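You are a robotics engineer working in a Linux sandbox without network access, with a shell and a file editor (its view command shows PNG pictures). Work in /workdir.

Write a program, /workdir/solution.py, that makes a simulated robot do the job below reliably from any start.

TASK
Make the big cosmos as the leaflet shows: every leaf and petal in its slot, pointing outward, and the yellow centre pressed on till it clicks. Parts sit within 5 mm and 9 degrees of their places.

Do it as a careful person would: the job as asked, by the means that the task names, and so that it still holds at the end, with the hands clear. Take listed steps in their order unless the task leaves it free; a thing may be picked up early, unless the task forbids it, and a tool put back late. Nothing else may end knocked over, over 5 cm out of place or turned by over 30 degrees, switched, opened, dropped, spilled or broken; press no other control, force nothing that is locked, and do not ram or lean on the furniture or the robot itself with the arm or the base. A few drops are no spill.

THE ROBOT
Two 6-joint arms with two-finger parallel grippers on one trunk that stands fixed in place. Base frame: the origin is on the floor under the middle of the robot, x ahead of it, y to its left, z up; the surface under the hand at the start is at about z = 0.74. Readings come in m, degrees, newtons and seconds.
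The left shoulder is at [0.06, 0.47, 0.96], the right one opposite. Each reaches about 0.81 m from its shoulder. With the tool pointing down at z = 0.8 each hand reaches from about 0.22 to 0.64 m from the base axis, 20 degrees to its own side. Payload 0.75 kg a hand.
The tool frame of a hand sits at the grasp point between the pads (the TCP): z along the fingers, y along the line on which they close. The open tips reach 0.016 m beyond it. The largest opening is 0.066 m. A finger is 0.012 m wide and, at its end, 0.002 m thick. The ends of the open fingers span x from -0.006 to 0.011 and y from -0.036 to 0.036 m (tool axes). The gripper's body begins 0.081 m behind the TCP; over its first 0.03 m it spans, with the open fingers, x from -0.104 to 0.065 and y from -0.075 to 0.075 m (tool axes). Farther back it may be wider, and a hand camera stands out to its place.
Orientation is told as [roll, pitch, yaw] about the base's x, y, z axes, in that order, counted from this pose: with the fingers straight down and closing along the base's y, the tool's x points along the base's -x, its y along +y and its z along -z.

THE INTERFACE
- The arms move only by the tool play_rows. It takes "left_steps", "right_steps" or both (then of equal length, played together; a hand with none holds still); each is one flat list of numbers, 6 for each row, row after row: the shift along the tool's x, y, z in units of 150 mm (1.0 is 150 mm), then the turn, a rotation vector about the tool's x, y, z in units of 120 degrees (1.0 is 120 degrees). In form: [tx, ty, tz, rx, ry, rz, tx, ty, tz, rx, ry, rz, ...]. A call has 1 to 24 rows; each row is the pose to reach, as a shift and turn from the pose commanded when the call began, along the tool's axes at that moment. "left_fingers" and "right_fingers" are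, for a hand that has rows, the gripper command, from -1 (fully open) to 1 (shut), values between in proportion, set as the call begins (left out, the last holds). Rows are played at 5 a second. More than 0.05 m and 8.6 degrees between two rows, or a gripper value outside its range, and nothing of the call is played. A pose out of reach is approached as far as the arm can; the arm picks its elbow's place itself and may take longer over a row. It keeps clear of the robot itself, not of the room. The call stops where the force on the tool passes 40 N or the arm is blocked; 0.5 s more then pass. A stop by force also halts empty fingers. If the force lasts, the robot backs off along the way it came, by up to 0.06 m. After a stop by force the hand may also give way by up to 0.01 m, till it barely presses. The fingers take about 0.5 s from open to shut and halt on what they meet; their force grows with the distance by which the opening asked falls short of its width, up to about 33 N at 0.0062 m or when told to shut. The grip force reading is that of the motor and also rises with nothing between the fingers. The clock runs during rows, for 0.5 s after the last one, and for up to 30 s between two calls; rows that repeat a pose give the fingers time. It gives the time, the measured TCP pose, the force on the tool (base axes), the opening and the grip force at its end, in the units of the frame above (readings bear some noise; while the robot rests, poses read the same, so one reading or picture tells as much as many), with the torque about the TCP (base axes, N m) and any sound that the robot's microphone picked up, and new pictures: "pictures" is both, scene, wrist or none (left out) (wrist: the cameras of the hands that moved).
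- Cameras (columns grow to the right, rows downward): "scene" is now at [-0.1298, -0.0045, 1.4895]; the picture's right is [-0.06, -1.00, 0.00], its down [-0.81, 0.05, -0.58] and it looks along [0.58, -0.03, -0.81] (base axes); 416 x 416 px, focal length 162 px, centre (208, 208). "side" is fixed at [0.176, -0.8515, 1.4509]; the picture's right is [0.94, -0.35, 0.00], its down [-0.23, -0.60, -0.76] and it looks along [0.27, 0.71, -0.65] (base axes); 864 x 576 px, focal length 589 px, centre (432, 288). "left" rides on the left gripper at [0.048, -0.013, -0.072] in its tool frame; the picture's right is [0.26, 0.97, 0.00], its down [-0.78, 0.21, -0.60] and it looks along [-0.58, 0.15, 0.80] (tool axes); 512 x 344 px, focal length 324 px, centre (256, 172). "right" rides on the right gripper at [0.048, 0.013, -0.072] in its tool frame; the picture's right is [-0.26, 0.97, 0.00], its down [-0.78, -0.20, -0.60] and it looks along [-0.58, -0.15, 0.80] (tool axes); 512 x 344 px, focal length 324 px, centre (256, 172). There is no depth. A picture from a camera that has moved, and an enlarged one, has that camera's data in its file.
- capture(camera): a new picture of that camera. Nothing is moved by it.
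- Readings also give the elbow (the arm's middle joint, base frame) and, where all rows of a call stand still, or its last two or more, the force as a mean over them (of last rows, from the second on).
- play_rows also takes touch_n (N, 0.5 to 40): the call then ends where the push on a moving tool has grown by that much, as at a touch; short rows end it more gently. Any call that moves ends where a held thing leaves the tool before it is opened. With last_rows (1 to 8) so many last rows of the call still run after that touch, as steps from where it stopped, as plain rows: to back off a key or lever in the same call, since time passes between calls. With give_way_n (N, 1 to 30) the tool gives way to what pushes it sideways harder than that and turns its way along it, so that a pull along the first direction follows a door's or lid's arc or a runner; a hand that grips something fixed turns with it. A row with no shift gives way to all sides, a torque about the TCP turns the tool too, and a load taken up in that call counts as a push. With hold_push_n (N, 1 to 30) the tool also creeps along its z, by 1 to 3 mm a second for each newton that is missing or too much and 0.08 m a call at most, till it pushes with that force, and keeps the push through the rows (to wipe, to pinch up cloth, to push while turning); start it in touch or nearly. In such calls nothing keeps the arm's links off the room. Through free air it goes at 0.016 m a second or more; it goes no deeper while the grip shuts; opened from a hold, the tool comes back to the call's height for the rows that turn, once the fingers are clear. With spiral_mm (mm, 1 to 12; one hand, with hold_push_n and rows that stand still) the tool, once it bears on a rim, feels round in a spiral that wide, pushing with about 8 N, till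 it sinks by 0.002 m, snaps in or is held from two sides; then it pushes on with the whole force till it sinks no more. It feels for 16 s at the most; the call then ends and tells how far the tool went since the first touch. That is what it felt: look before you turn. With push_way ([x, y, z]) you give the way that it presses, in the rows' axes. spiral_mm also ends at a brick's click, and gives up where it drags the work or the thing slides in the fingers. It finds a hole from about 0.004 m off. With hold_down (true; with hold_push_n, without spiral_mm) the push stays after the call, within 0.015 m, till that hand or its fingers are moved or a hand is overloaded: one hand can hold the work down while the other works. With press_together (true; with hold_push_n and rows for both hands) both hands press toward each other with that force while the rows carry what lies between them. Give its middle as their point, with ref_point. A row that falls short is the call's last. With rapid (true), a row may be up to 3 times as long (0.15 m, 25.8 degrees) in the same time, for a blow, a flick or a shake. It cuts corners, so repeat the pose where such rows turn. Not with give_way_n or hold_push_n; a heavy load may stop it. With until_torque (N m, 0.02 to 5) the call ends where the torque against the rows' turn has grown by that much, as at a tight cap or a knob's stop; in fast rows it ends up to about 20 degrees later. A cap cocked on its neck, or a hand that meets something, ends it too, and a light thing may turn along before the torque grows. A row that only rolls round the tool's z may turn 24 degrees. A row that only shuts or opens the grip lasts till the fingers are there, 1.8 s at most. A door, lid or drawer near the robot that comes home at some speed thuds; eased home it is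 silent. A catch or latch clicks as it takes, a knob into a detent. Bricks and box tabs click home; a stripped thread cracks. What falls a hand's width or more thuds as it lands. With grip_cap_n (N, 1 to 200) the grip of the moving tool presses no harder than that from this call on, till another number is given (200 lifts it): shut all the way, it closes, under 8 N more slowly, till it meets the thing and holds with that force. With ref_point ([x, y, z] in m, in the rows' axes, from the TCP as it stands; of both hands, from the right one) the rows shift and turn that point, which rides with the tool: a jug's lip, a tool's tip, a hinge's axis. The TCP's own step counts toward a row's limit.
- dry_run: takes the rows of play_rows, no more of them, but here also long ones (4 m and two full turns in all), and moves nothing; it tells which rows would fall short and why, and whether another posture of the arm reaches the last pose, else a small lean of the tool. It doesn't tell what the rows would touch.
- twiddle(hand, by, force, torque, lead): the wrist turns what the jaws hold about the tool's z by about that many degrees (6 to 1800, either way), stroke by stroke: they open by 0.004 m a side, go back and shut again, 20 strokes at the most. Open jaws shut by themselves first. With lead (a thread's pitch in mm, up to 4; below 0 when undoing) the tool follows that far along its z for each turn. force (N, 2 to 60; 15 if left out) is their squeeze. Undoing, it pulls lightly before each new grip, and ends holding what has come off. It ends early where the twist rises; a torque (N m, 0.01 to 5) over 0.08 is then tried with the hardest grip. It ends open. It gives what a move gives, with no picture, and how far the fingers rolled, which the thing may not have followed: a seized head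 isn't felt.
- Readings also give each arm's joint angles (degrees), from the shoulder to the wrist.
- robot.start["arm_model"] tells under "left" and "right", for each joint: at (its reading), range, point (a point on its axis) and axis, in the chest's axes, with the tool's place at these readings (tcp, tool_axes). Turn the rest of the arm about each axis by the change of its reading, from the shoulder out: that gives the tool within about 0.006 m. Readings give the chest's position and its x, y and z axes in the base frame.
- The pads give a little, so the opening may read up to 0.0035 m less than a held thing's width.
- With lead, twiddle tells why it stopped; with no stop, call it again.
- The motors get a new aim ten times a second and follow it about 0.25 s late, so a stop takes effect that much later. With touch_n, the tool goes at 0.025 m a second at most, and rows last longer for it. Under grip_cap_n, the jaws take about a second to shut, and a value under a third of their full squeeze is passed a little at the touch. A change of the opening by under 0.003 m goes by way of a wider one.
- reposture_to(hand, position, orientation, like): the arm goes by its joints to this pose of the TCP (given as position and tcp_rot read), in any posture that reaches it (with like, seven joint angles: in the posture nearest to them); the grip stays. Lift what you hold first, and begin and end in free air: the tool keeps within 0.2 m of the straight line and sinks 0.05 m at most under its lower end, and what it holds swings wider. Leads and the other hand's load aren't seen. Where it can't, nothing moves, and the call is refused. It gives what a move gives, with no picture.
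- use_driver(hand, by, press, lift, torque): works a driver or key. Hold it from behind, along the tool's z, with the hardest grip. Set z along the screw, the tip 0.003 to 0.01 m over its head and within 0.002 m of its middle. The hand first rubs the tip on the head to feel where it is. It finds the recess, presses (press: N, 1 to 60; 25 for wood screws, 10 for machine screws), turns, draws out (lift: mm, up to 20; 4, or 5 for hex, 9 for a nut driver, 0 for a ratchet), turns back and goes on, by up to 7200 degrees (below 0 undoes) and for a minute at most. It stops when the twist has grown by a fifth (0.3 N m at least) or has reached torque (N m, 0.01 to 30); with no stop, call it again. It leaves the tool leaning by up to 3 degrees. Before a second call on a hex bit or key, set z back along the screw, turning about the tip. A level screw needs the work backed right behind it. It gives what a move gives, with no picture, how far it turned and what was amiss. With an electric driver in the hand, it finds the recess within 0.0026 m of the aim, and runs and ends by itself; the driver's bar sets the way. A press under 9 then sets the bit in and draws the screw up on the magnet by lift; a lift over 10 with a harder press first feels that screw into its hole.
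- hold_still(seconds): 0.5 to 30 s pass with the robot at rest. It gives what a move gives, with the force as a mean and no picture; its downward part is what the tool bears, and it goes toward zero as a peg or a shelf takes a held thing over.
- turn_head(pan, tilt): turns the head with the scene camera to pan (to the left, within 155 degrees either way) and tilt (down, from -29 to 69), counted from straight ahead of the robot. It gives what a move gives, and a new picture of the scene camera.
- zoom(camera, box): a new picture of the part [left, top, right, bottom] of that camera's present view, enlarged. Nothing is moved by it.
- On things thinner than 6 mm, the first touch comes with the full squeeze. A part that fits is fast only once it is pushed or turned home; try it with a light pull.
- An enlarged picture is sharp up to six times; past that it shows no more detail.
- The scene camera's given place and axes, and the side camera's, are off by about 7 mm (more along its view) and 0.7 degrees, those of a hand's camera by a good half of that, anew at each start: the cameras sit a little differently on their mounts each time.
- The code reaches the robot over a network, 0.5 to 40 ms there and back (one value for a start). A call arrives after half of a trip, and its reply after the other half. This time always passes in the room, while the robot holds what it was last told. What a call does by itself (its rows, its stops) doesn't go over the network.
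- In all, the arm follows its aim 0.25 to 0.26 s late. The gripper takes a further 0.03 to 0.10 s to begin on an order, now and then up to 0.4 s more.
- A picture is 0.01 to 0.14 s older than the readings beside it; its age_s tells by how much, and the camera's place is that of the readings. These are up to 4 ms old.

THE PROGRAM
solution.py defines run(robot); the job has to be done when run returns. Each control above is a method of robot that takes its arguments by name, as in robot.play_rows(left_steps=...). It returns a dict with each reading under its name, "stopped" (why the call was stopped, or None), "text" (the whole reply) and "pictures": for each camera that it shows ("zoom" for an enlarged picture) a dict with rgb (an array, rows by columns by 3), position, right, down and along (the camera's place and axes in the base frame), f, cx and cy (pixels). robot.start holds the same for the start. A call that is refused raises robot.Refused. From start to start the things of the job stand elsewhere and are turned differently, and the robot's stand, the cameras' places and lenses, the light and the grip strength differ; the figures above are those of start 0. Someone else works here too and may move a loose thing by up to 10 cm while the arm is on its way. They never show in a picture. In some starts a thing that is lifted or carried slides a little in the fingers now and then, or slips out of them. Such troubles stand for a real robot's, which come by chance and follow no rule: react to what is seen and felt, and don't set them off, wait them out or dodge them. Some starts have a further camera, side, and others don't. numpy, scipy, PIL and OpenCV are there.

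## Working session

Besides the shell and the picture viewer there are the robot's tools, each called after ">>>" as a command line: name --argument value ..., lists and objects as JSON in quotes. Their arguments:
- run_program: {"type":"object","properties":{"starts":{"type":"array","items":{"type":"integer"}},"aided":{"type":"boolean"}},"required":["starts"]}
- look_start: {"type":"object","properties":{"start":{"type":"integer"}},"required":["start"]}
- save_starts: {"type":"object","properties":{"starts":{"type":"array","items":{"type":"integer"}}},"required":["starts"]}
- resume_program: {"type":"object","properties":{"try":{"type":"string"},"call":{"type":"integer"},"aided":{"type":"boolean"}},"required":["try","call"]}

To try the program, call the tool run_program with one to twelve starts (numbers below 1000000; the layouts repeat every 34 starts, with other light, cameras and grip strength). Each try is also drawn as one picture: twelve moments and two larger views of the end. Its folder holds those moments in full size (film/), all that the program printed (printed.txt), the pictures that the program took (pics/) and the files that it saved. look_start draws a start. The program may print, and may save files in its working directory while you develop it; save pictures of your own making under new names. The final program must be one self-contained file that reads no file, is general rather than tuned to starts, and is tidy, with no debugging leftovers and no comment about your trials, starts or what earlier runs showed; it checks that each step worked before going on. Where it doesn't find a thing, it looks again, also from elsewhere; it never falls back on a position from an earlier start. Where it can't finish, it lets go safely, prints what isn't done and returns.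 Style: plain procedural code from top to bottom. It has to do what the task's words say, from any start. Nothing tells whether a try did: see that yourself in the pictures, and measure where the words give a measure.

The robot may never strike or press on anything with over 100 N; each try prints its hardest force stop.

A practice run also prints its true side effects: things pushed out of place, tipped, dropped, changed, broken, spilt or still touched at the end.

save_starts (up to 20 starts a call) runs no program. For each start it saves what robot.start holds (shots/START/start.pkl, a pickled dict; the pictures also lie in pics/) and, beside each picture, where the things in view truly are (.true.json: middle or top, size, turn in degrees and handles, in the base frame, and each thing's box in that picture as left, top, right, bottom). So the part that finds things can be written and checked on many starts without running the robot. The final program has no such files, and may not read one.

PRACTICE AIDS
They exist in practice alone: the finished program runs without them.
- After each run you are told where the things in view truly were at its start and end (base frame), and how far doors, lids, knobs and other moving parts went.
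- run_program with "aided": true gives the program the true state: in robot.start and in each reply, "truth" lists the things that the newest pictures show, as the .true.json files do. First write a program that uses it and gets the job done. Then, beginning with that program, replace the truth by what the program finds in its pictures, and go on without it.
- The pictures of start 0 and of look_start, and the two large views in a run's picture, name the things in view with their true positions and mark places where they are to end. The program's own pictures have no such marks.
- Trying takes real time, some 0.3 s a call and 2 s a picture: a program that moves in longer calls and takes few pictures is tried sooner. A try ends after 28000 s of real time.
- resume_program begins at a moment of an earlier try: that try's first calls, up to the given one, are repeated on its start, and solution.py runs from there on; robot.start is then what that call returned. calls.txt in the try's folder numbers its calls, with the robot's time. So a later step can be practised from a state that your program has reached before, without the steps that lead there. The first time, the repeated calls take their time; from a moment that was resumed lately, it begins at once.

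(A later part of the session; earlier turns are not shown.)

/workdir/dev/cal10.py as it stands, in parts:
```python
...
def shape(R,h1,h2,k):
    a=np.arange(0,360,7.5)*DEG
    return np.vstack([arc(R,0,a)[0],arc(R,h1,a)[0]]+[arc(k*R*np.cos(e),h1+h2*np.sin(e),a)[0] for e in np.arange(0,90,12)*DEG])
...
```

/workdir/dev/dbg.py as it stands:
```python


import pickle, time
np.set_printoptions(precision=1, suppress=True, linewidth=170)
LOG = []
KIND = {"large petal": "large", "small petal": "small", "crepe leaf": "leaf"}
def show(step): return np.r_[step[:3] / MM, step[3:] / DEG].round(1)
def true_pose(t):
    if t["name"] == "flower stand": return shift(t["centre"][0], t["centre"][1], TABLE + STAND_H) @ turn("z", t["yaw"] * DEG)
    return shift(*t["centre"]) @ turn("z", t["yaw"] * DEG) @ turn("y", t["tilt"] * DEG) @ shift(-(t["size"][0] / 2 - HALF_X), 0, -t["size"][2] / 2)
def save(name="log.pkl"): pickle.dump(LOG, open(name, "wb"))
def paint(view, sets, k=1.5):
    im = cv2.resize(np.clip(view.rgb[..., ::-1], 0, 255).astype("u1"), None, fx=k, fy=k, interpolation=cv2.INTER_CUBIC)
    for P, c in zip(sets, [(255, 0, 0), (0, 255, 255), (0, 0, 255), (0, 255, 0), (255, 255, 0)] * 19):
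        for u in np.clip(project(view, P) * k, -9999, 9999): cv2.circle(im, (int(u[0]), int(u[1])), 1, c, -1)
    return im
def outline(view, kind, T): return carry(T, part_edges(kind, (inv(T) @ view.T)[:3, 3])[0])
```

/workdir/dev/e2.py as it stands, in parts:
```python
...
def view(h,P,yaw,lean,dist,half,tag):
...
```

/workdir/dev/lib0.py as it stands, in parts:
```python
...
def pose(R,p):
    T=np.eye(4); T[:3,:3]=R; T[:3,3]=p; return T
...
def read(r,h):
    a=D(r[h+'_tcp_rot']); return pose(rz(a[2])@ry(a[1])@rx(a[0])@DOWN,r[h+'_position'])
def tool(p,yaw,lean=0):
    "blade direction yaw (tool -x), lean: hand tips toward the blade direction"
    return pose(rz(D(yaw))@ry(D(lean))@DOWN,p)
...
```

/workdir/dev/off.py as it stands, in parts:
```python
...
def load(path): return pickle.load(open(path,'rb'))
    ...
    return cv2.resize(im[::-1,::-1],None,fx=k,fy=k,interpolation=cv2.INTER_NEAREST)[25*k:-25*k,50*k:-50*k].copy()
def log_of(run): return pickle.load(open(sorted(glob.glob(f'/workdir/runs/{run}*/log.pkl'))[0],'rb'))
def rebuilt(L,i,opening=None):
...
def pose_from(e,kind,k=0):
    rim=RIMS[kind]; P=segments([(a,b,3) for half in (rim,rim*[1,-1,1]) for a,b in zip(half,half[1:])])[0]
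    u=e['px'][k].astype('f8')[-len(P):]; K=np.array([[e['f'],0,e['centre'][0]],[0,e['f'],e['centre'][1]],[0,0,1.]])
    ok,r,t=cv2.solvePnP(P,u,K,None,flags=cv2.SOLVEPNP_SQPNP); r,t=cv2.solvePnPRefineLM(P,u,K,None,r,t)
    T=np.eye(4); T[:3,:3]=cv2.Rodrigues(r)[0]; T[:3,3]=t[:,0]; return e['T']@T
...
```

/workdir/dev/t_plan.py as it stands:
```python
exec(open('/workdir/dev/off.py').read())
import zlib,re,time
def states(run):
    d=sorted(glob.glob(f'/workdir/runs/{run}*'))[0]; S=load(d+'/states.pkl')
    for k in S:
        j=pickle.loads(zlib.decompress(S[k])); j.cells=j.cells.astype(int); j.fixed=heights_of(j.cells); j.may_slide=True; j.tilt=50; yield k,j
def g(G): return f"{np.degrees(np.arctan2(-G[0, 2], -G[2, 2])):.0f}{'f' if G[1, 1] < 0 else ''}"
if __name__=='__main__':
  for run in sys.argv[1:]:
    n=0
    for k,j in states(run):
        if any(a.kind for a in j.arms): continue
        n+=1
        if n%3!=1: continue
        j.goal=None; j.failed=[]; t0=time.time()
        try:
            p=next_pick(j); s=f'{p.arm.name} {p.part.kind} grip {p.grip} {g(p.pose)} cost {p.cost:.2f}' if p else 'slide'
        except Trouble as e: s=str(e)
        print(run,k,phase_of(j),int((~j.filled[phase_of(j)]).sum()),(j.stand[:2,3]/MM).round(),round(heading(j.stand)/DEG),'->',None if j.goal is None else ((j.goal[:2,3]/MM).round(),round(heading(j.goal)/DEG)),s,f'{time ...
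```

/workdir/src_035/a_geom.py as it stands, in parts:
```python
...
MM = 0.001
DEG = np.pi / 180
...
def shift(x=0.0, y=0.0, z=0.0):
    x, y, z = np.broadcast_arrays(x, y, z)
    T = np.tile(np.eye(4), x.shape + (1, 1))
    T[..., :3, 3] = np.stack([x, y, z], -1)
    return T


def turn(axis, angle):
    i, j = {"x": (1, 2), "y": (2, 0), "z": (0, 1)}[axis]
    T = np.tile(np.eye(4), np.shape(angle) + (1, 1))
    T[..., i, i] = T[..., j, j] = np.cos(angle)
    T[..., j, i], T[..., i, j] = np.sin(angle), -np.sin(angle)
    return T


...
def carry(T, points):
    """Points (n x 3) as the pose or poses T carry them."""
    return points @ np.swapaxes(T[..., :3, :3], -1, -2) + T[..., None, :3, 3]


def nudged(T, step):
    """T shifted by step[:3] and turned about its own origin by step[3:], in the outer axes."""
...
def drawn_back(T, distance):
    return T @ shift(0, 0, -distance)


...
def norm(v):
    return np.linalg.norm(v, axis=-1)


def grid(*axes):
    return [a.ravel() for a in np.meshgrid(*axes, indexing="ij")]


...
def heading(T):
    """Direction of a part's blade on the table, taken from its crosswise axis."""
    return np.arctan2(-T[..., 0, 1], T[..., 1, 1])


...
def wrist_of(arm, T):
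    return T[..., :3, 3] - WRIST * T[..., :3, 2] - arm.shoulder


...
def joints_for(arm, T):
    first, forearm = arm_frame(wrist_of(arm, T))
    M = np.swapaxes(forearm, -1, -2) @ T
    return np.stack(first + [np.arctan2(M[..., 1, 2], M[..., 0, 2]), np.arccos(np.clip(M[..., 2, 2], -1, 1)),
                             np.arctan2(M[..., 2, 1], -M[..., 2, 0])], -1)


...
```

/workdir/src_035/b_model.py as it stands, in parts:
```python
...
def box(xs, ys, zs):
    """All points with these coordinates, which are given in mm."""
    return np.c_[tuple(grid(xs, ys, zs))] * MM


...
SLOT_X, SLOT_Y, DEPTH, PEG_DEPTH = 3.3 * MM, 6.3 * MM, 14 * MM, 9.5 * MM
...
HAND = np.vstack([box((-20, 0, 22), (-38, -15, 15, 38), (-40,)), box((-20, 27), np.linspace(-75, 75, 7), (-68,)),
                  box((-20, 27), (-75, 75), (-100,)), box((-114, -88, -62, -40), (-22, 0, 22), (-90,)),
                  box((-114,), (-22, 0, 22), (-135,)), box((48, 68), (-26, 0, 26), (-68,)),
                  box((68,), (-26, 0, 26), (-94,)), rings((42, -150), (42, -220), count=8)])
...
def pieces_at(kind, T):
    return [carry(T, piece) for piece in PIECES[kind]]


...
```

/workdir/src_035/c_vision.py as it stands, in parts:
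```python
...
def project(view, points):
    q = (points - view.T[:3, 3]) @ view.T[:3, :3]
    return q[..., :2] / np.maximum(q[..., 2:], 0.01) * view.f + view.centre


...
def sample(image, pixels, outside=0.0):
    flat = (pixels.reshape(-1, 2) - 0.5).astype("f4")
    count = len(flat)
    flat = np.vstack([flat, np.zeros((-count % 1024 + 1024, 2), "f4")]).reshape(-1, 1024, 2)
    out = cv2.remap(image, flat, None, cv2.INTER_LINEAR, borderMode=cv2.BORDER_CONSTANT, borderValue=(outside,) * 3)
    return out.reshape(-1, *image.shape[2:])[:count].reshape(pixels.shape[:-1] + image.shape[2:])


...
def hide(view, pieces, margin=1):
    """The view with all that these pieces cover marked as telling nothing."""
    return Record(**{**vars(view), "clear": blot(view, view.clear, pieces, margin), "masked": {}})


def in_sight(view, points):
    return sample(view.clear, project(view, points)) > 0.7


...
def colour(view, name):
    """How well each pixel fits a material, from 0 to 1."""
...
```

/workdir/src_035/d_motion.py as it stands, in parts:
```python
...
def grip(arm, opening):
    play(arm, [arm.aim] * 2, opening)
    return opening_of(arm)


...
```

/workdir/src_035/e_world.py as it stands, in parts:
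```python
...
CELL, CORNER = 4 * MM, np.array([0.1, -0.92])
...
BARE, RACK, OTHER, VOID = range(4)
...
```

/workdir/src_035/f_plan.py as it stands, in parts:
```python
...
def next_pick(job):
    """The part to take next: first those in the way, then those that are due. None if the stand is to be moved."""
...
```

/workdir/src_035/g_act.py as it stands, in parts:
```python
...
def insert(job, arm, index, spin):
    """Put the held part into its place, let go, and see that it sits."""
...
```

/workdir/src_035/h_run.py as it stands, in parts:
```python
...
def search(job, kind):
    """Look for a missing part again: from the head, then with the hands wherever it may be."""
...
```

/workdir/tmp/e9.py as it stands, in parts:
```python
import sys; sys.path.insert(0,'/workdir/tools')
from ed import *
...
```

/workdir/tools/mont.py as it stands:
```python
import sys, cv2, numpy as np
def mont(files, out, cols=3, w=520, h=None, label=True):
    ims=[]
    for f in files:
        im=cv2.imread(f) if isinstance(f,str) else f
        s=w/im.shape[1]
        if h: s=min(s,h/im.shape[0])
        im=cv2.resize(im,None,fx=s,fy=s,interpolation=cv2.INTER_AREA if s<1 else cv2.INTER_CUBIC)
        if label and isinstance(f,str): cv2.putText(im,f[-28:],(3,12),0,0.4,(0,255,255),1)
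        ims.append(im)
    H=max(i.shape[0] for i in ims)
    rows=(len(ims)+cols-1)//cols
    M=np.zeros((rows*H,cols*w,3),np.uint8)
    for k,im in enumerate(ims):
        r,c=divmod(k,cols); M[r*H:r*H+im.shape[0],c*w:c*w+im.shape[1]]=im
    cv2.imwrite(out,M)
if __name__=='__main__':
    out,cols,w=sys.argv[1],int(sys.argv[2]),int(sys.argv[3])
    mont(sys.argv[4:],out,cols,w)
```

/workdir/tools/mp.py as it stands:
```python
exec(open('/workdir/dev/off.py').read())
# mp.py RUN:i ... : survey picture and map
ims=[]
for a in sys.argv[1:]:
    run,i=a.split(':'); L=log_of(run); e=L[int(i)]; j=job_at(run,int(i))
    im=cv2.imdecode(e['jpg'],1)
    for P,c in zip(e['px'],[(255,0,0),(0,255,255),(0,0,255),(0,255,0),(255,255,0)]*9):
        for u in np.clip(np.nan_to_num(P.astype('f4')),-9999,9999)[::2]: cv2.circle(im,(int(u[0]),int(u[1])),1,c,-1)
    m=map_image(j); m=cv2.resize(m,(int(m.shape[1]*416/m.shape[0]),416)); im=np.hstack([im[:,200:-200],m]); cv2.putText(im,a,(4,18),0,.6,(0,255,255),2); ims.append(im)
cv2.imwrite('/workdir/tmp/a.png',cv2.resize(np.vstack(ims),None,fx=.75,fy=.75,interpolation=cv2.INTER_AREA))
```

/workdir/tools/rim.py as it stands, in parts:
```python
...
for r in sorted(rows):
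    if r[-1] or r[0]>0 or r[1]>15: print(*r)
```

View /workdir/tmp/a.png

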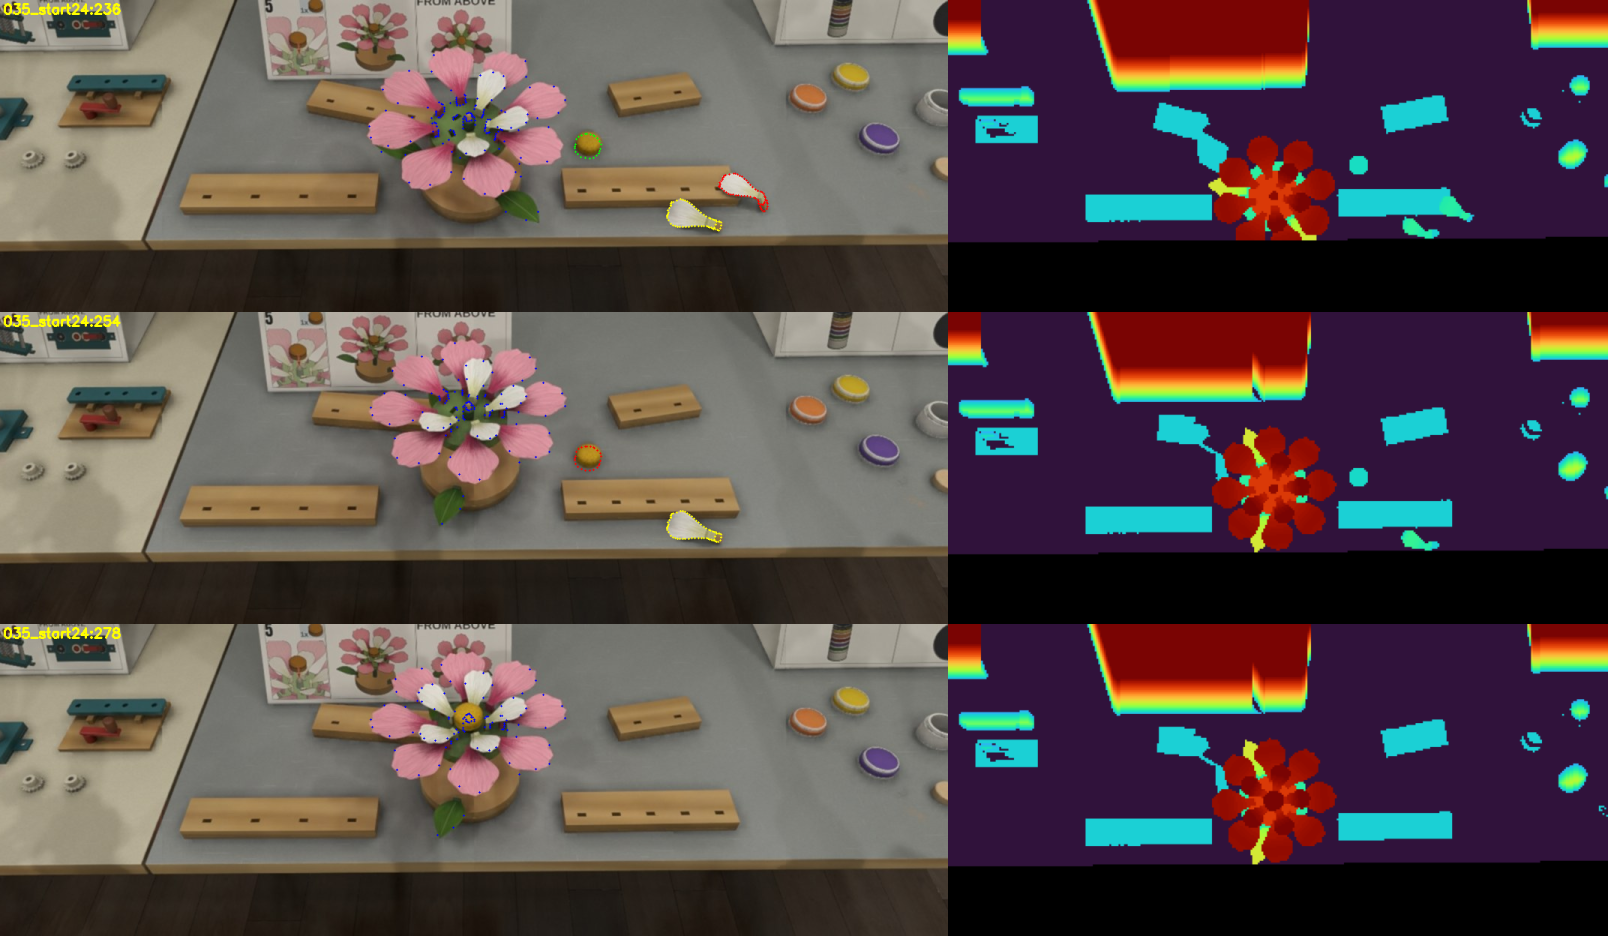

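```bash
cd /workdir; python tools/mp.py 035_start24:83 035_start24:90 035_start24:128 035_start24:183; grep -A12 'SURVEY #83' runs/035_start24/dev.txt | cut -c1-500 | tail -11
```

```text
[959s/588] INSERT large 3 w0.576 held #88 0.65  d [ 2.1 -1.5 -1.   4.2]  
  !! the stand is not where it was seen [0.97, 0.59] {'stand': 0.19, 'part': 0.65, 'track': 0.32} #89
      [[ ['left hand out of reach, approached as far as the arm can: row 2 (row 2: the arm is stretched; short by 0.008 m and 0.0 degrees)'] aim [-46.3  56.8  11.2  -3.8 109.7 159.6] lag [ 0.4  1.1 -4.9 -0.5  2.5 -0.4] sag [ 0.2 -1.4  1.6  0.1 -1.3 -0.1] ]] 
[1012s/609] SURVEY #90 stand [435.  47.] 17 la0.97 la0.95 la0.95 la0.92 la0.91 la0.87 la0.84 sm1.00 sm1.00 sm0.99 sm0.98 sm0.87 ce0.74  @350
[1012s/609] INSERT large 4 w0.577 held #91 1.0  d [ 1.6  2.1 -2.8  0.5]  stand #92 0.97 [-1.5 -1.8  0.8 -0.1] tw[-0.3  1.6 -2.5] held #93 0.98  d [ 0.2  0.  -0.4  0.2]  stand #95 0.92 [-0.7  0.3 -1.   0. ]  
    PUSH from [-0.6  0.4 12.9]  sunk [-1.4  0.3 -1.2] 5x held #96 0.76  d [ 0.   0.   0.1 -0. ]  => True [ -1.6   0.8 -14.4]  stand #97 0.82 [ 0.2 -0.3  0.2  0.1]  SEAT #98 [0.97, 0.96, 0.35, 0.49] proud 0.2   @372
[1063s/642] TAKE left large [467. 228.] up[-48 -16  85] grip6 -24[-2.  0. 20.] askew0 cost0.07 w0.513 see #99 [1.01] [ 19.  10. -23.  -2.  -2.  -2.] fol #100 0.98 [-0.  1.  0. -0.  0.  0.] fol #101 0.94 [-0.  0. -1. -0. -0. -0.] at [-0.7  0.6 -0.4] shut11.0 held #102 1.0 -24[-0.1  0.1 18.8] d [ 0.3 -0.  -2.3 -0. ]    @384
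[1087s/660] INSERT large 7 w0.539 held #103 0.92  d [ 0.2 -0.  -0.3  0.2]  stand #104 0.96 [-2.7 -0.2  2.3 -0.2] tw[-0.6  2.  -2.3] held #105 0.97  d [ 0.1  0.1 -0.1  0.1]  stand #107 0.89 [ 0.7 -0.4  0.7  0.3]  
    PUSH from [-1.7 -0.8  7.4]  sunk [-2.4  0.1 -5.3] 3x held #108 0.72  d [ 0.2 -0.1 -0.1  0.9]  => True [  0.2  -1.5 -13.8]  stand #109 0.87 [ 0.9 -0.5  0.3 -1.1]  SEAT #110 [0.99, 0.98, 0.37, 0.46] proud -0.2   @403
[1117s/677] TAKE left large [470. 465.] up[-45   0  89] grip6 -24[-2.  0. 20.] askew0 cost0.05 w0.420 see #111 [0.99] [-6.  6.  8.  0.  1. -0.] fol #112 0.98 [ 0. -2.  2.  0. -1.  0.] fol #113 0.97 [ 0. -0. -1. -0. -0. -0.] at [-1.4  0.4 -0.1] shut10.7 held #114 1.0 -25[-0.2  0.2 17.7] d [ 0.5 -0.2 -3.   0.4]    @416
[1139s/694] INSERT large 6 w0.539 held #115 0.97  d [ 0.4 -0.1 -0.7  0.3]  stand #116 0.88 [ 1.4  2.8 -1.3  0.1] tw[-0.2  1.9 -2.5] held #117 1.0  d [ 0.   0.2 -0.1  0.1]  stand #119 0.9 [ 0.4 -0.7  0.1 -0.1]  
```

View /workdir/tmp/a.png

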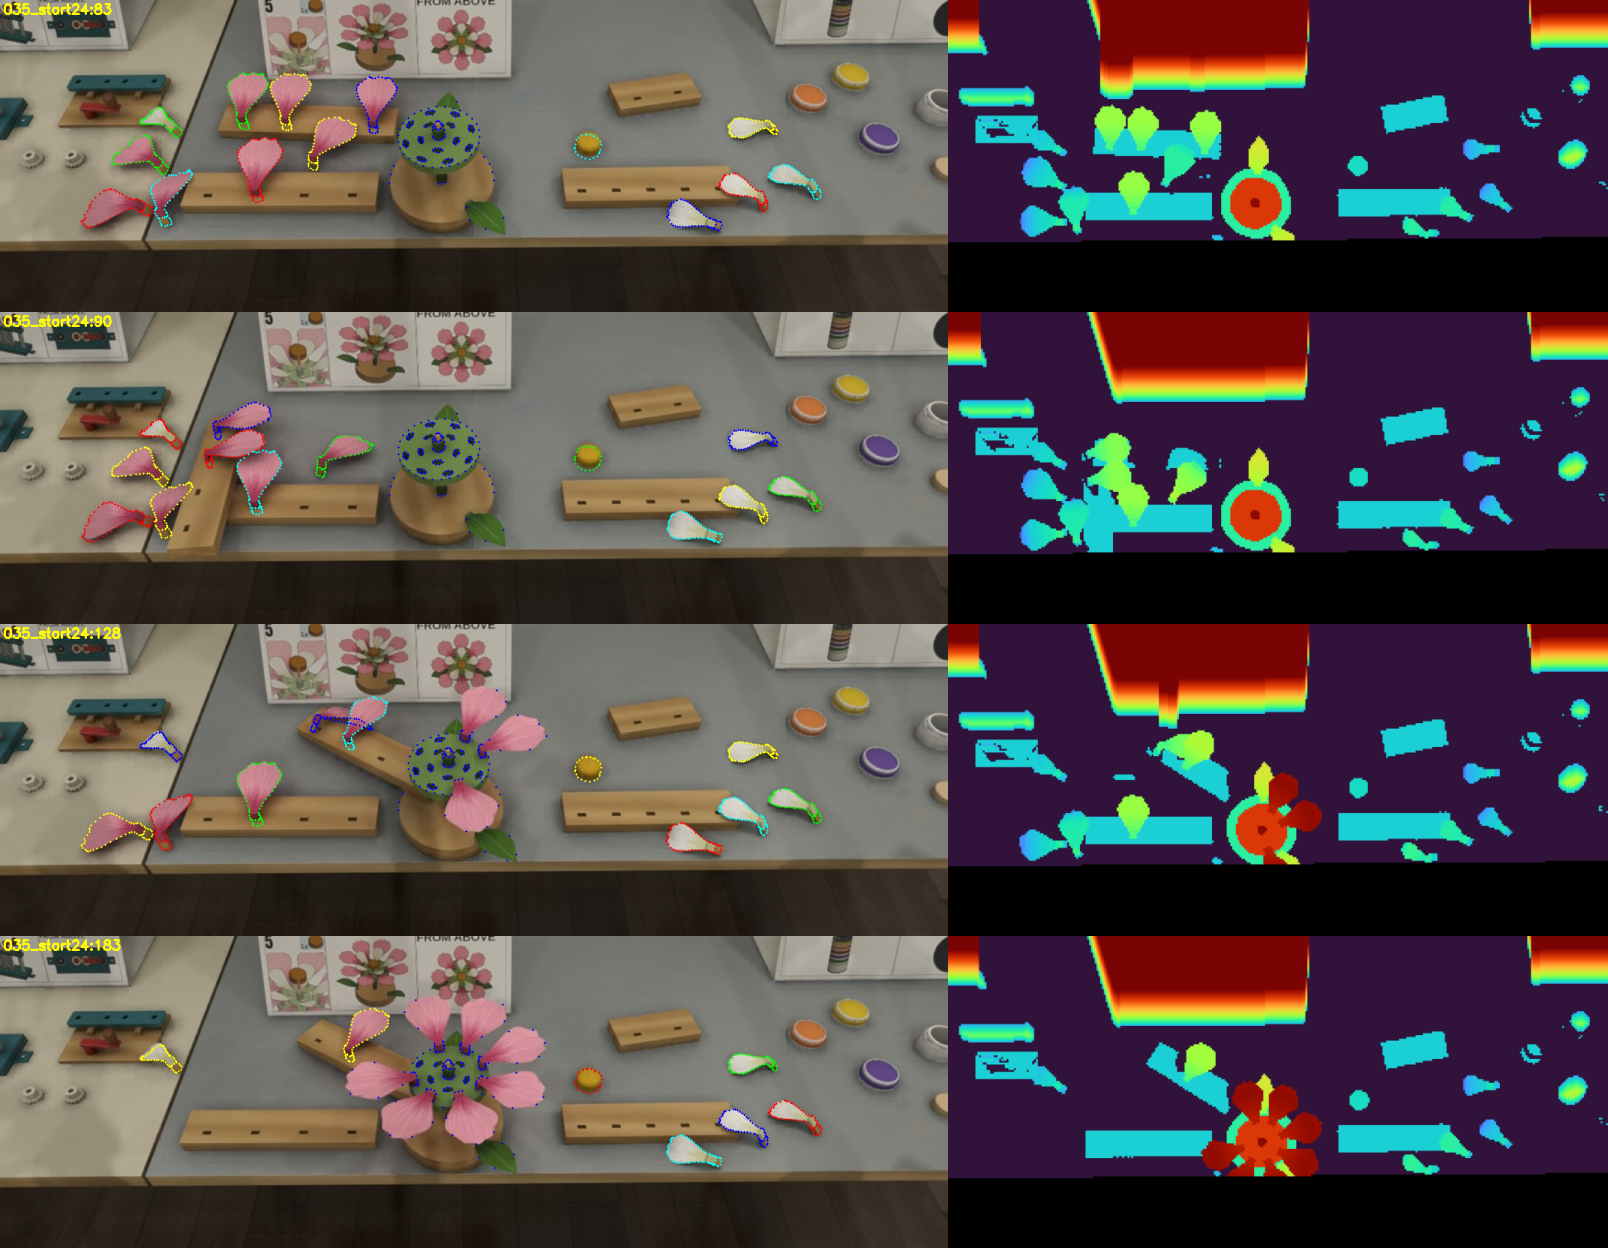

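```bash
cd /workdir; cat > tmp/t9.py <<'EOF'
exec(open('/workdir/dev/off.py').read())
import re
def came_along(before, after, T):
    x, y = grid(*[np.arange(-60, 61, 3)] * 2)
    points = carry(shift(*(T @ shift(0, 0, DEPTH))[:3, 3]), box(*[np.arange(-60, 61, 3)] * 2, (0,)))
    wood = sample(colour(before, "wood"), project(before, points))
    errs=[]
    for h in np.array([0,10,20,30,40,50])*MM:
        best=9
        for dx,dy in zip(*grid((-4,0,4),(-4,0,4))):
            moved = points + [dx*MM,dy*MM,h]
            seen = in_sight(before, points) & in_sight(after, moved)
            best=min(best,abs(sample(colour(after, "wood"), project(after, moved)) - wood)[seen].mean())
        errs.append(best)
    return np.array(errs), seen.sum()
out=[]
for d in sorted(glob.glob('/workdir/runs/02[6-8]*')+glob.glob('/workdir/runs/03[15]*')):
    t=open(d+'/dev.txt').read(); L=None
    for s in re.split(r'\n(?=\[\d+s/)',t):
        m=re.search(r'TAKE (\w+) (\w+) \[.*?\] up\[(.*?)\] grip(\d+) (\S+?)\[.*?askew(\d+).*?shut([\d.]+) .*?held #(\d+) ([\d.]+) .*? d \[(.*?)\]',s,re.S)
        if not m: continue
        up=[int(x) for x in re.findall(r'-?\d+',m[3])]
        if up[2]<98 or m[2]=='centre': continue
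        L=L or load(d+'/log.pkl'); i=int(m[8]); kind=m[2]
        A=rebuilt(L,i-1,0.04 if 'f' not in m[5] or kind!='leaf' else .056); B=rebuilt(L,i); T=pose_from(L[i-1],kind)
        A=hide(A,pieces_at(kind,T),4); B=hide(B,pieces_at(kind,B.tool@L[i]['held']),4)
        e,n=came_along(A,B,T); out.append((d[-12:],i,kind,m[5],m[6],e,n))
pickle.dump(out,open('/workdir/tmp/rack.pkl','wb'))
np.set_printoptions(precision=3)
out.sort(key=lambda r:r[5][2:].min()-r[5][0])
for r in out[:22]: print(r)
print(len(out),np.percentile([r[5][0] for r in out],[10,50,90,99]))
EOF
time python tmp/t9.py
```

```text
Traceback (most recent call last):
  File "/workdir/tmp/t9.py", line 24, in <module>
    L=L or load(d+'/log.pkl'); i=int(m[8]); kind=m[2]
           ~~~~^^^^^^^^^^^^^^
  File "<string>", line 5, in load
FileNotFoundError: [Errno 2] No such file or directory: '/workdir/runs/027_start4/log.pkl'

real	0m11.716s
user	0m10.960s
sys	0m0.524s
```

```bash
cd /workdir; sed -i "s#^    t=open(d+'/dev.txt').read(); L=None#    if not glob.glob(d+'/log.pkl'): continue\n    t=open(d+'/dev.txt').read(); L=None#" tmp/t9.py; time python tmp/t9.py
```

```text
('/026_start10', 151, 'large', '-34', '8', array([0.28 , 0.223, 0.151, 0.088, 0.055, 0.132], dtype=float32), np.int64(517))
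('/026_start10', 62, 'large', '-14', '8', array([0.219, 0.133, 0.034, 0.04 , 0.045, 0.139], dtype=float32), np.int64(378))
('/035_start24', 87, 'large', '-14', '8', array([0.188, 0.116, 0.074, 0.029, 0.044, 0.11 ], dtype=float32), np.int64(251))
('/035_start24', 126, 'large', '-34', '0', array([0.19 , 0.148, 0.112, 0.056, 0.086, 0.25 ], dtype=float32), np.int64(384))
('/028_start38', 59, 'large', '-0f', '8', array([0.185, 0.127, 0.099, 0.101, 0.141, 0.268], dtype=float32), np.int64(380))
('/031_start49', 141, 'large', '-14', '0', array([0.166, 0.146, 0.137, 0.151, 0.18 , 0.22 ], dtype=float32), np.int64(415))
('/031_start72', 173, 'large', '-14', '0', array([0.032, 0.008, 0.007, 0.05 , 0.115, 0.23 ], dtype=float32), np.int64(513))
('/035_start25', 176, 'small', '-14', '0', array([0.04 , 0.035, 0.02 , 0.119, 0.221, 0.371], dtype=float32), np.int64(547))
('s/026_start5', 61, 'leaf', '20f', '0', array([0.043, 0.026, 0.023, 0.103, 0.339, 0.475], dtype=float32), np.int64(706))
('/027_start12', 142, 'large', '-7', '0', array([0.035, 0.011, 0.043, 0.016, 0.06 , 0.1  ], dtype=float32), np.int64(376))
('/028_start39', 153, 'large', '-14', '0', array([0.026, 0.014, 0.006, 0.046, 0.094, 0.188], dtype=float32), np.int64(447))
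('/035_start28', 235, 'small', '-7', '0', array([0.036, 0.029, 0.018, 0.049, 0.094, 0.148], dtype=float32), np.int64(560))
('/035_start20', 80, 'large', '-14', '0', array([0.042, 0.039, 0.027, 0.104, 0.17 , 0.251], dtype=float32), np.int64(374))
('/031_start72', 113, 'large', '-14', '0', array([0.029, 0.028, 0.014, 0.088, 0.192, 0.302], dtype=float32), np.int64(530))
('/031_start72', 137, 'large', '-14', '0', array([0.025, 0.018, 0.011, 0.065, 0.138, 0.249], dtype=float32), np.int64(509))
('/027_start14', 218, 'small', '-14', '0', array([0.032, 0.026, 0.018, 0.071, 0.14 , 0.267], dtype=float32), np.int64(477))
('/035_start27', 163, 'large', '-7', '0', array([0.026, 0.012, 0.035, 0.013, 0.046, 0.096], dtype=float32), np.int64(460))
('/035_start23', 138, 'large', '-14', '0', array([0.019, 0.013, 0.007, 0.035, 0.093, 0.186], dtype=float32), np.int64(450))
('/028_start38', 137, 'large', '-14', '0', array([0.021, 0.01 , 0.01 , 0.044, 0.084, 0.179], dtype=float32), np.int64(342))
('/035_start31', 67, 'large', '-0', '8', array([0.04 , 0.034, 0.029, 0.04 , 0.033, 0.052], dtype=float32), np.int64(459))
('/028_start52', 77, 'large', '-14', '0', array([0.023, 0.019, 0.013, 0.04 , 0.098, 0.2  ], dtype=float32), np.int64(421))
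('/028_start42', 140, 'large', '-14', '0', array([0.023, 0.013, 0.015, 0.091, 0.203, 0.334], dtype=float32), np.int64(461))
242 [0.006 0.018 0.041 0.189]
real	0m39.571s
user	0m38.456s
sys	0m0.853s
```

```bash
cd /workdir; cat > tools/ms.py <<'EOF'
import sys,pickle,cv2,numpy as np,glob
sys.path.insert(0,'/workdir/tools')
from mont import mont
# usage: ms.py cols width RUN:i,j ...
ims=[]
for a in sys.argv[3:]:
    run,sel=a.split(':'); L=pickle.load(open(sorted(glob.glob(f'/workdir/runs/{run}*/log.pkl'))[0],'rb'))
    for i in map(int,sel.split(',')):
        e=L[i]; im=cv2.imdecode(e['jpg'],1); k=int(sys.argv[2])/im.shape[1]; im=cv2.resize(im,None,fx=k,fy=k,interpolation=cv2.INTER_AREA)
        for P,c in zip(e['px'],[(255,0,0),(0,255,255),(0,0,255),(0,255,0),(255,255,0)]*9):
            for u in np.clip(np.nan_to_num(P.astype('f4'))*k,-9999,9999)[::2]: cv2.circle(im,(int(u[0]),int(u[1])),1,c,-1)
        cv2.putText(im,f"{run} {i} {e['tag']}",(4,14),0,.45,(0,255,255),1); ims.append(im)
mont(ims,'/workdir/tmp/a.png',int(sys.argv[1]),int(sys.argv[2]))
EOF
python tools/ms.py 4 384 031_start49:140,141 035_start22:140,141 035_start24:125,126 026_start10:150,151 035_start20:79,80 031_start84:182,183
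```

```text
(no output)
```

View /workdir/tmp/a.png

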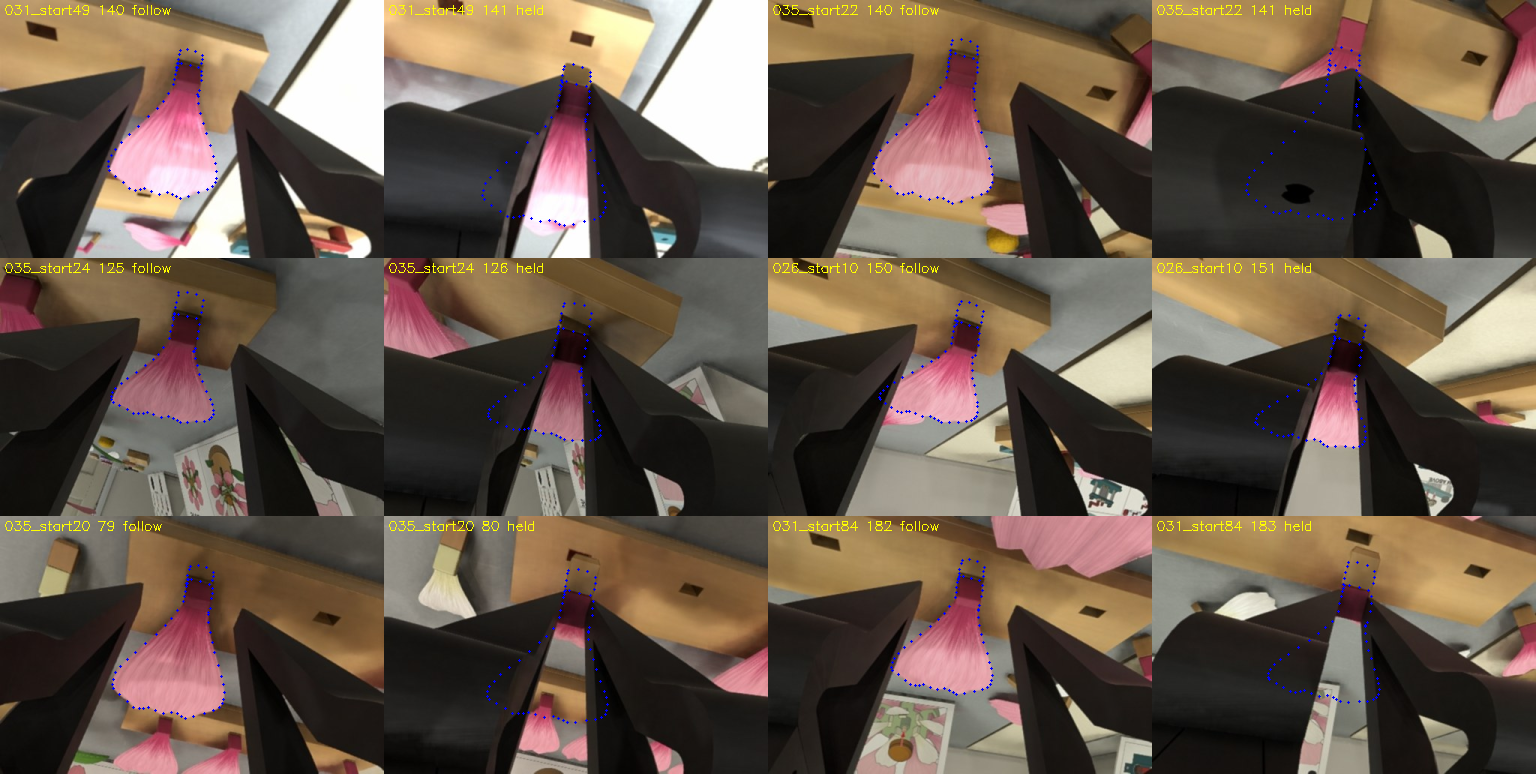

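```bash
cd /workdir; python - <<'EOF'
s=open('tmp/t9.py').read()
a=s.index('def came_along'); b=s.index('out=[]')
s=s[:a]+'''def came_along(before, view, T):
    mouths = nudged(shift(*(T @ shift(0, 0, DEPTH))[:3, 3]) @ turn("z", heading(T)), box(*[np.arange(-8, 9)] * 2, (0,)))
    def light(points):
        return sample(view.light, project(view, carry(mouths, points))).mean(1)
    inner=box((-1.5,1.5), (-4,0,4), (0,))
    around = np.min([light(p) for p in (box((-2,2),(-10,),(0,)),box((-2,2),(10,),(0,)),box((-7,),(-4,0,4),(0,)))],0)
    seen=in_sight(view,carry(mouths,inner)).mean(1)
    c=(around-light(inner))
    return np.array([(c*(seen>0.3)).max(),c.max(),seen[len(seen)//2]]),0
'''+s[b:]
s=s.replace("rack.pkl","rack2.pkl").replace("r[5][2:].min()-r[5][0]","r[5][0]").replace("out[:22]","out[:40]").replace("print(r)","print(*r)").replace("held']),4)","held']),0)")
open('tmp/t10.py','w').write(s)
EOF
python tmp/t10.py
```

```text
/026_start10 110 large -34 0 [-0.  0.  1.] 0
/027_start11 5 leaf 5f 8 [-0.    0.06  0.  ] 0
/027_start12 7 leaf 5f 0 [-0.     0.116  0.   ] 0
/027_start12 23 leaf 5f 8 [-0.     0.231  0.   ] 0
s/027_start3 5 leaf 12f 0 [-0.     0.116  0.   ] 0
/028_start34 8 leaf 12f 0 [-0.     0.212  0.   ] 0
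/028_start38 59 large -0f 8 [-0.    -0.015  0.   ] 0
/028_start39 7 leaf 12f 0 [-0.    0.06  0.  ] 0
/028_start50 304 small -34 0 [-0.  0.  0.] 0
/031_start37 5 leaf 5f 0 [-0.     0.066  0.   ] 0
/035_start21 129 large -24f 0 [-0.     0.485  0.167] 0
/031_start45 151 large -14f 0 [0.009 0.047 0.   ] 0
/026_start10 62 large -14 8 [0.026 0.026 1.   ] 0
s/027_start3 155 large -34 0 [0.052 0.052 0.   ] 0
/035_start24 126 large -34 0 [0.06 0.06 1.  ] 0
/035_start24 87 large -14 8 [0.106 0.106 1.   ] 0
/028_start36 64 large -34 0 [0.111 0.153 0.   ] 0
/026_start10 151 large -34 8 [0.162 0.162 1.   ] 0
/035_start22 141 large -14 0 [0.175 0.175 1.   ] 0
/035_start31 67 large -0 8 [0.179 0.179 1.   ] 0
s/026_start5 61 leaf 20f 0 [0.374 0.374 0.5  ] 0
/035_start20 160 large -34 0 [0.623 0.623 0.833] 0
/026_start10 123 large -34 0 [0.693 0.693 0.833] 0
/026_start10 164 large -34 0 [0.712 0.712 1.   ] 0
/031_start41 255 small -24 0 [0.764 0.764 0.833] 0
/035_start20 80 large -14 0 [0.82 0.82 1.  ] 0
/031_start86 231 small -34 8 [0.847 0.847 0.667] 0
/028_start35 142 large -14 0 [0.88 0.88 1.  ] 0
/027_start14 218 small -14 0 [0.899 0.899 1.   ] 0
s/026_start1 154 large -0 0 [0.927 0.927 1.   ] 0
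/031_start53 234 small -34 0 [0.928 0.928 0.667] 0
/028_start52 73 large -34 8 [0.931 0.931 0.667] 0
/035_start24 74 small -14 0 [0.934 0.934 1.   ] 0
/027_start14 56 small -14 0 [0.937 0.937 1.   ] 0
/035_start22 129 large -24 0 [0.94 0.94 1.  ] 0
/031_start37 42 large -14 0 [0.946 0.946 1.   ] 0
/031_start69 474 large -7 0 [0.967 0.967 1.   ] 0
/028_start42 193 small -14 0 [0.98 0.98 1.  ] 0
s/027_start7 134 large -14 0 [0.989 0.989 1.   ] 0
/028_start36 52 large -14 0 [0.991 0.991 1.   ] 0
242 [0.769 1.151 1.33  1.57 ]
```

```bash
cd /workdir; grep -A7 'SURVEY #26[0-9]' runs/035_start23/dev.txt | cut -c1-520 | tail -9;  echo; grep -B3 -A1 'does not go all' runs/035_start20/dev.txt | cut -c1-900; python tools/ms.py 4 384 035_start23:269,270,276,277 035_start20:273,275,278,280; cp tmp/a.png tmp/b.png; python tools/mp.py 035_start23:268 035_start23:271
```

```text
[2048s/1298] SURVEY #268 stand [507. -64.] 140 sm0.85 ce0.98  @894
[2050s/1298] TAKE right small [ 376. -198.] up[-44   0  89] grip6 -24[-2.  0. 20.] askew20 cost1.21 w0.340 see #269 [0.99, 0.38] [11. -3.  7.  4.  3.  0.] 
  !! the right arm was stopped: stopped in row 21 (right hand): the force on the tool passed its limit at 48 N (the readings are from after the stop); the commanded pose is now the measured one [0.99, 0.38] {'stand': 0.8, 'part': 0.98, 'track': 1.65} #270
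[2072s/1318] SURVEY #271 stand [508. -62.] 141 sm0.77 ce0.98  @903
[2074s/1318] TAKE right small [ 371. -197.] up[-59  -1  80] grip5 -14f[-2.4  0.  20. ] askew25 cost2.48 w0.394 see #272 [1.0, 0.38] [  6. -10.  -4.  -4.  -5.  -2.] fol #273 0.92 [ 5.  4.  5.  1. -0.  0.] fol #274 0.98 [ 0.  0.  0. -1.  0. -0.] fol #275 0.42 [-0. -0. -0.  1. -0.  0.] at [-0.4  0.6  0.6] shut12.0 held #276 0.37 -79f[-4.6 -0.3 17.2] d [-13.   -4.5 -13.4 -64.5]  
  !! the small part is not in the hand as it should be [1.0, 0.38] {'stand': 0.82, 'part': 0.28, 'track': 1.66} #277
[2124s/1356] SURVEY #278 stand [508. -62.] 141 ce0.98  @927
[2124s/1356] SET DOWN risk0.0 held #279 0.33  d [ 0.1  0.5 -0.6 -0.7]  [ 400. -450.  742.] 0

[1933s/1248] TAKE right small [ 400. -500.] up[-73   0  68] grip4 -14[-2.4  0.  20. ] askew0 cost0.36 w0.417 see #265 [1.01] [-10.  15.  -0.  -0.   2.   0.] fol #266 0.94 [-2.  1. -2. -1. -0.  0.] fol #267 0.88 [ 1. -0. -1.  0. -0.  0.] at [ 0.  -0.3 -0.5] shut10.9 held #268 1.0 -12[-1.6 -0.2 20.4] d [ 0.5  0.3 -0.3 -1.6]    @859
[1954s/1267] INSERT small 1 w0.564 held #269 0.9  d [ 0.6  0.2 -1.5  1.6]  stand #270 0.51 [-1.6 -1.8 -3.1  1.3] tw[-3.2  3.2  1.1] held #271 0.83  d [ 0.1  0.  -0.4  0.6]  stand #273 0.44 [ 1.1  0.4 -3.2  0.7]  
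    PUSH from [ 1.   0.4 11.4]  sunk [-2.7  0.8 -0.9] 3x held #274 0.96  d [-0.3  0.   0.4 -0.3]  => True [ -3.4   0.2 -11. ]  stand #275 0.43 [-0.1 -0.5  0.8  0.3]  SEAT #276 [0.92, 0.92, 0.92, 0.4] proud 3.1 at [1.3 0.2 0.3] shut12.8 stand #277 0.45 [-0.7 -0.2 -0.7 -0.1]  SEAT #278 [0.91, 0.92, 0.91, 0.38] proud 3.5 at [-0.2  0.6  1.6] shut13.3 stand #279 0.44 [ 0.1  0.2 -1.1  0.4]  SEAT #280 [0.93, 0.9, 0.9, 0.37] proud 4.4 at [ 0.8 -0.3  0.7] shut13.8 
  !! the small part does not go all the way in [1.01] {'stand': 0.44, 'part': 0.37, 'track': 0.72} #281
[2043s/1328] SURVEY #282 stand [408. -64.] 123 ce0.98  @915
```

View /workdir/tmp/b.png

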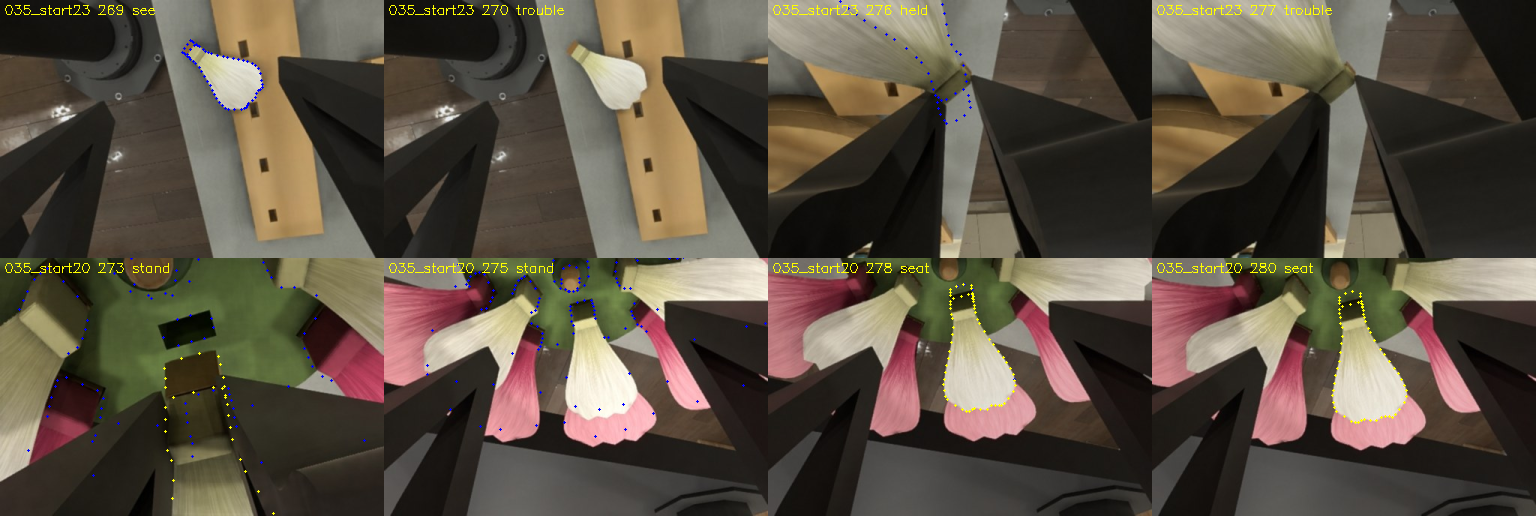

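View /workdir/tmp/a.png

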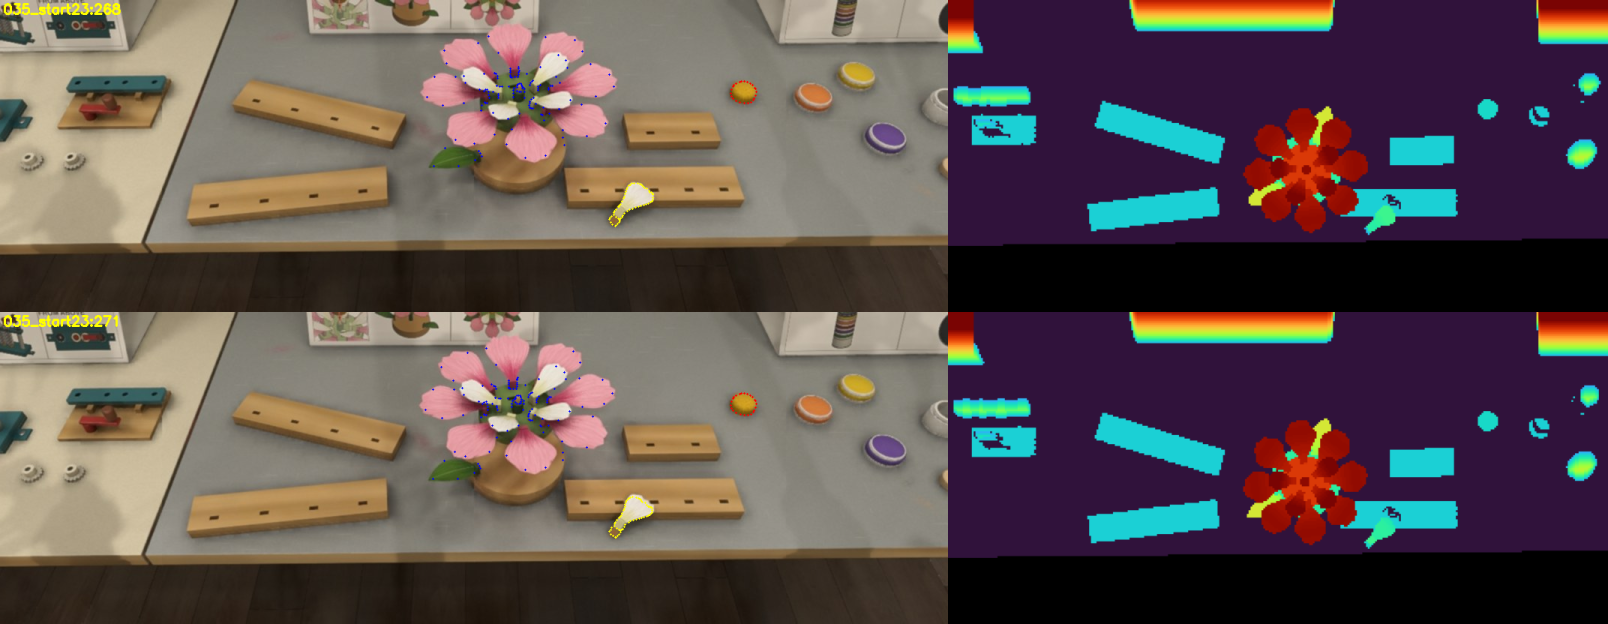

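```bash
cd /workdir; cat > tmp/t11.py <<'EOF'
exec(open('/workdir/dev/t_plan.py').read().split("if __name__")[0])
np.set_printoptions(precision=3)
for run,key in (('035_start23',894),):
  for k,j in states(run):
    if k==key:
        j.may_slide=False; p=next_pick(j); T=p.part.pose@p.pose; a=p.arm
        L=log_of(run); T2=pose_from(L[269],'small')@p.pose
        for U in (T,T2,drawn_back(T2,.035)):
            print(p.grip,p.cost,U[:3,3],U[:3,2],U[:3,0],'wrist',wrist_of(a,U)+a.shoulder,joints_for(a,U)/DEG)
            H=carry(U,HAND); print(' minx',H[H[:,0].argmin()],'minz',H[H[:,2].argmin()], 'to stand',norm(H[:,:2]-j.stand[:2,3]).min())
        print(j.cells.shape, (j.cells==VOID).sum(0)[[150,200,230]]*CELL+CORNER[0])
EOF
python tmp/t11.py; sed -n 895,903p runs/035_start23/calls.txt | cut -c1-200; ls runs/035_start23 runs/035_start23/film
```

```text
6 1.210210692189474 [ 0.378 -0.211  0.776] [ 0.247  0.252 -0.936] [-0.645  0.763  0.035] wrist [ 0.329 -0.261  0.963] [ 37.897  23.264 122.865  11.495  13.647  77.376]
 minx [ 0.282 -0.26   0.844] minz [ 0.353 -0.259  0.799] to stand 0.1475932542419083
6 1.210210692189474 [ 0.381 -0.201  0.782] [ 0.191  0.316 -0.929] [-0.647  0.752  0.122] wrist [ 0.343 -0.264  0.968] [ 36.095  23.629 120.554  27.976  17.65   61.27 ]
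 minx [ 0.289 -0.255  0.852] minz [ 0.359 -0.25   0.804] to stand 0.1387356481246231
6 1.210210692189474 [ 0.375 -0.212  0.815] [ 0.191  0.316 -0.929] [-0.647  0.752  0.122] wrist [ 0.336 -0.275  1.   ] [ 35.252  17.039 122.761  23.324  21.829  65.502]
 minx [ 0.283 -0.266  0.885] minz [ 0.352 -0.261  0.836] to stand 0.15121171633365452
(220, 460) [0.356 0.352 0.352]
895 1306.4 s play_rows
896 1306.4 s capture
897 1312.3 s play_rows
898 1313.2 s play_rows
899 1317.8 s play_rows
900 1317.8 s zoom
901 1317.8 s zoom
902 1317.8 s zoom
903 1317.9 s zoom
runs/035_start23:
calls.txt
dev.txt
film
film.png
log.pkl
pics
printed.txt
solution.py
states.pkl

runs/035_start23/film:
00_0s.png
01_53s.png
02_94s.png
03_172s.png
04_254s.png
05_359s.png
06_505s.png
07_704s.png
08_916s.png
09_1134s.png
10_1327s.png
11_1491s.png
```

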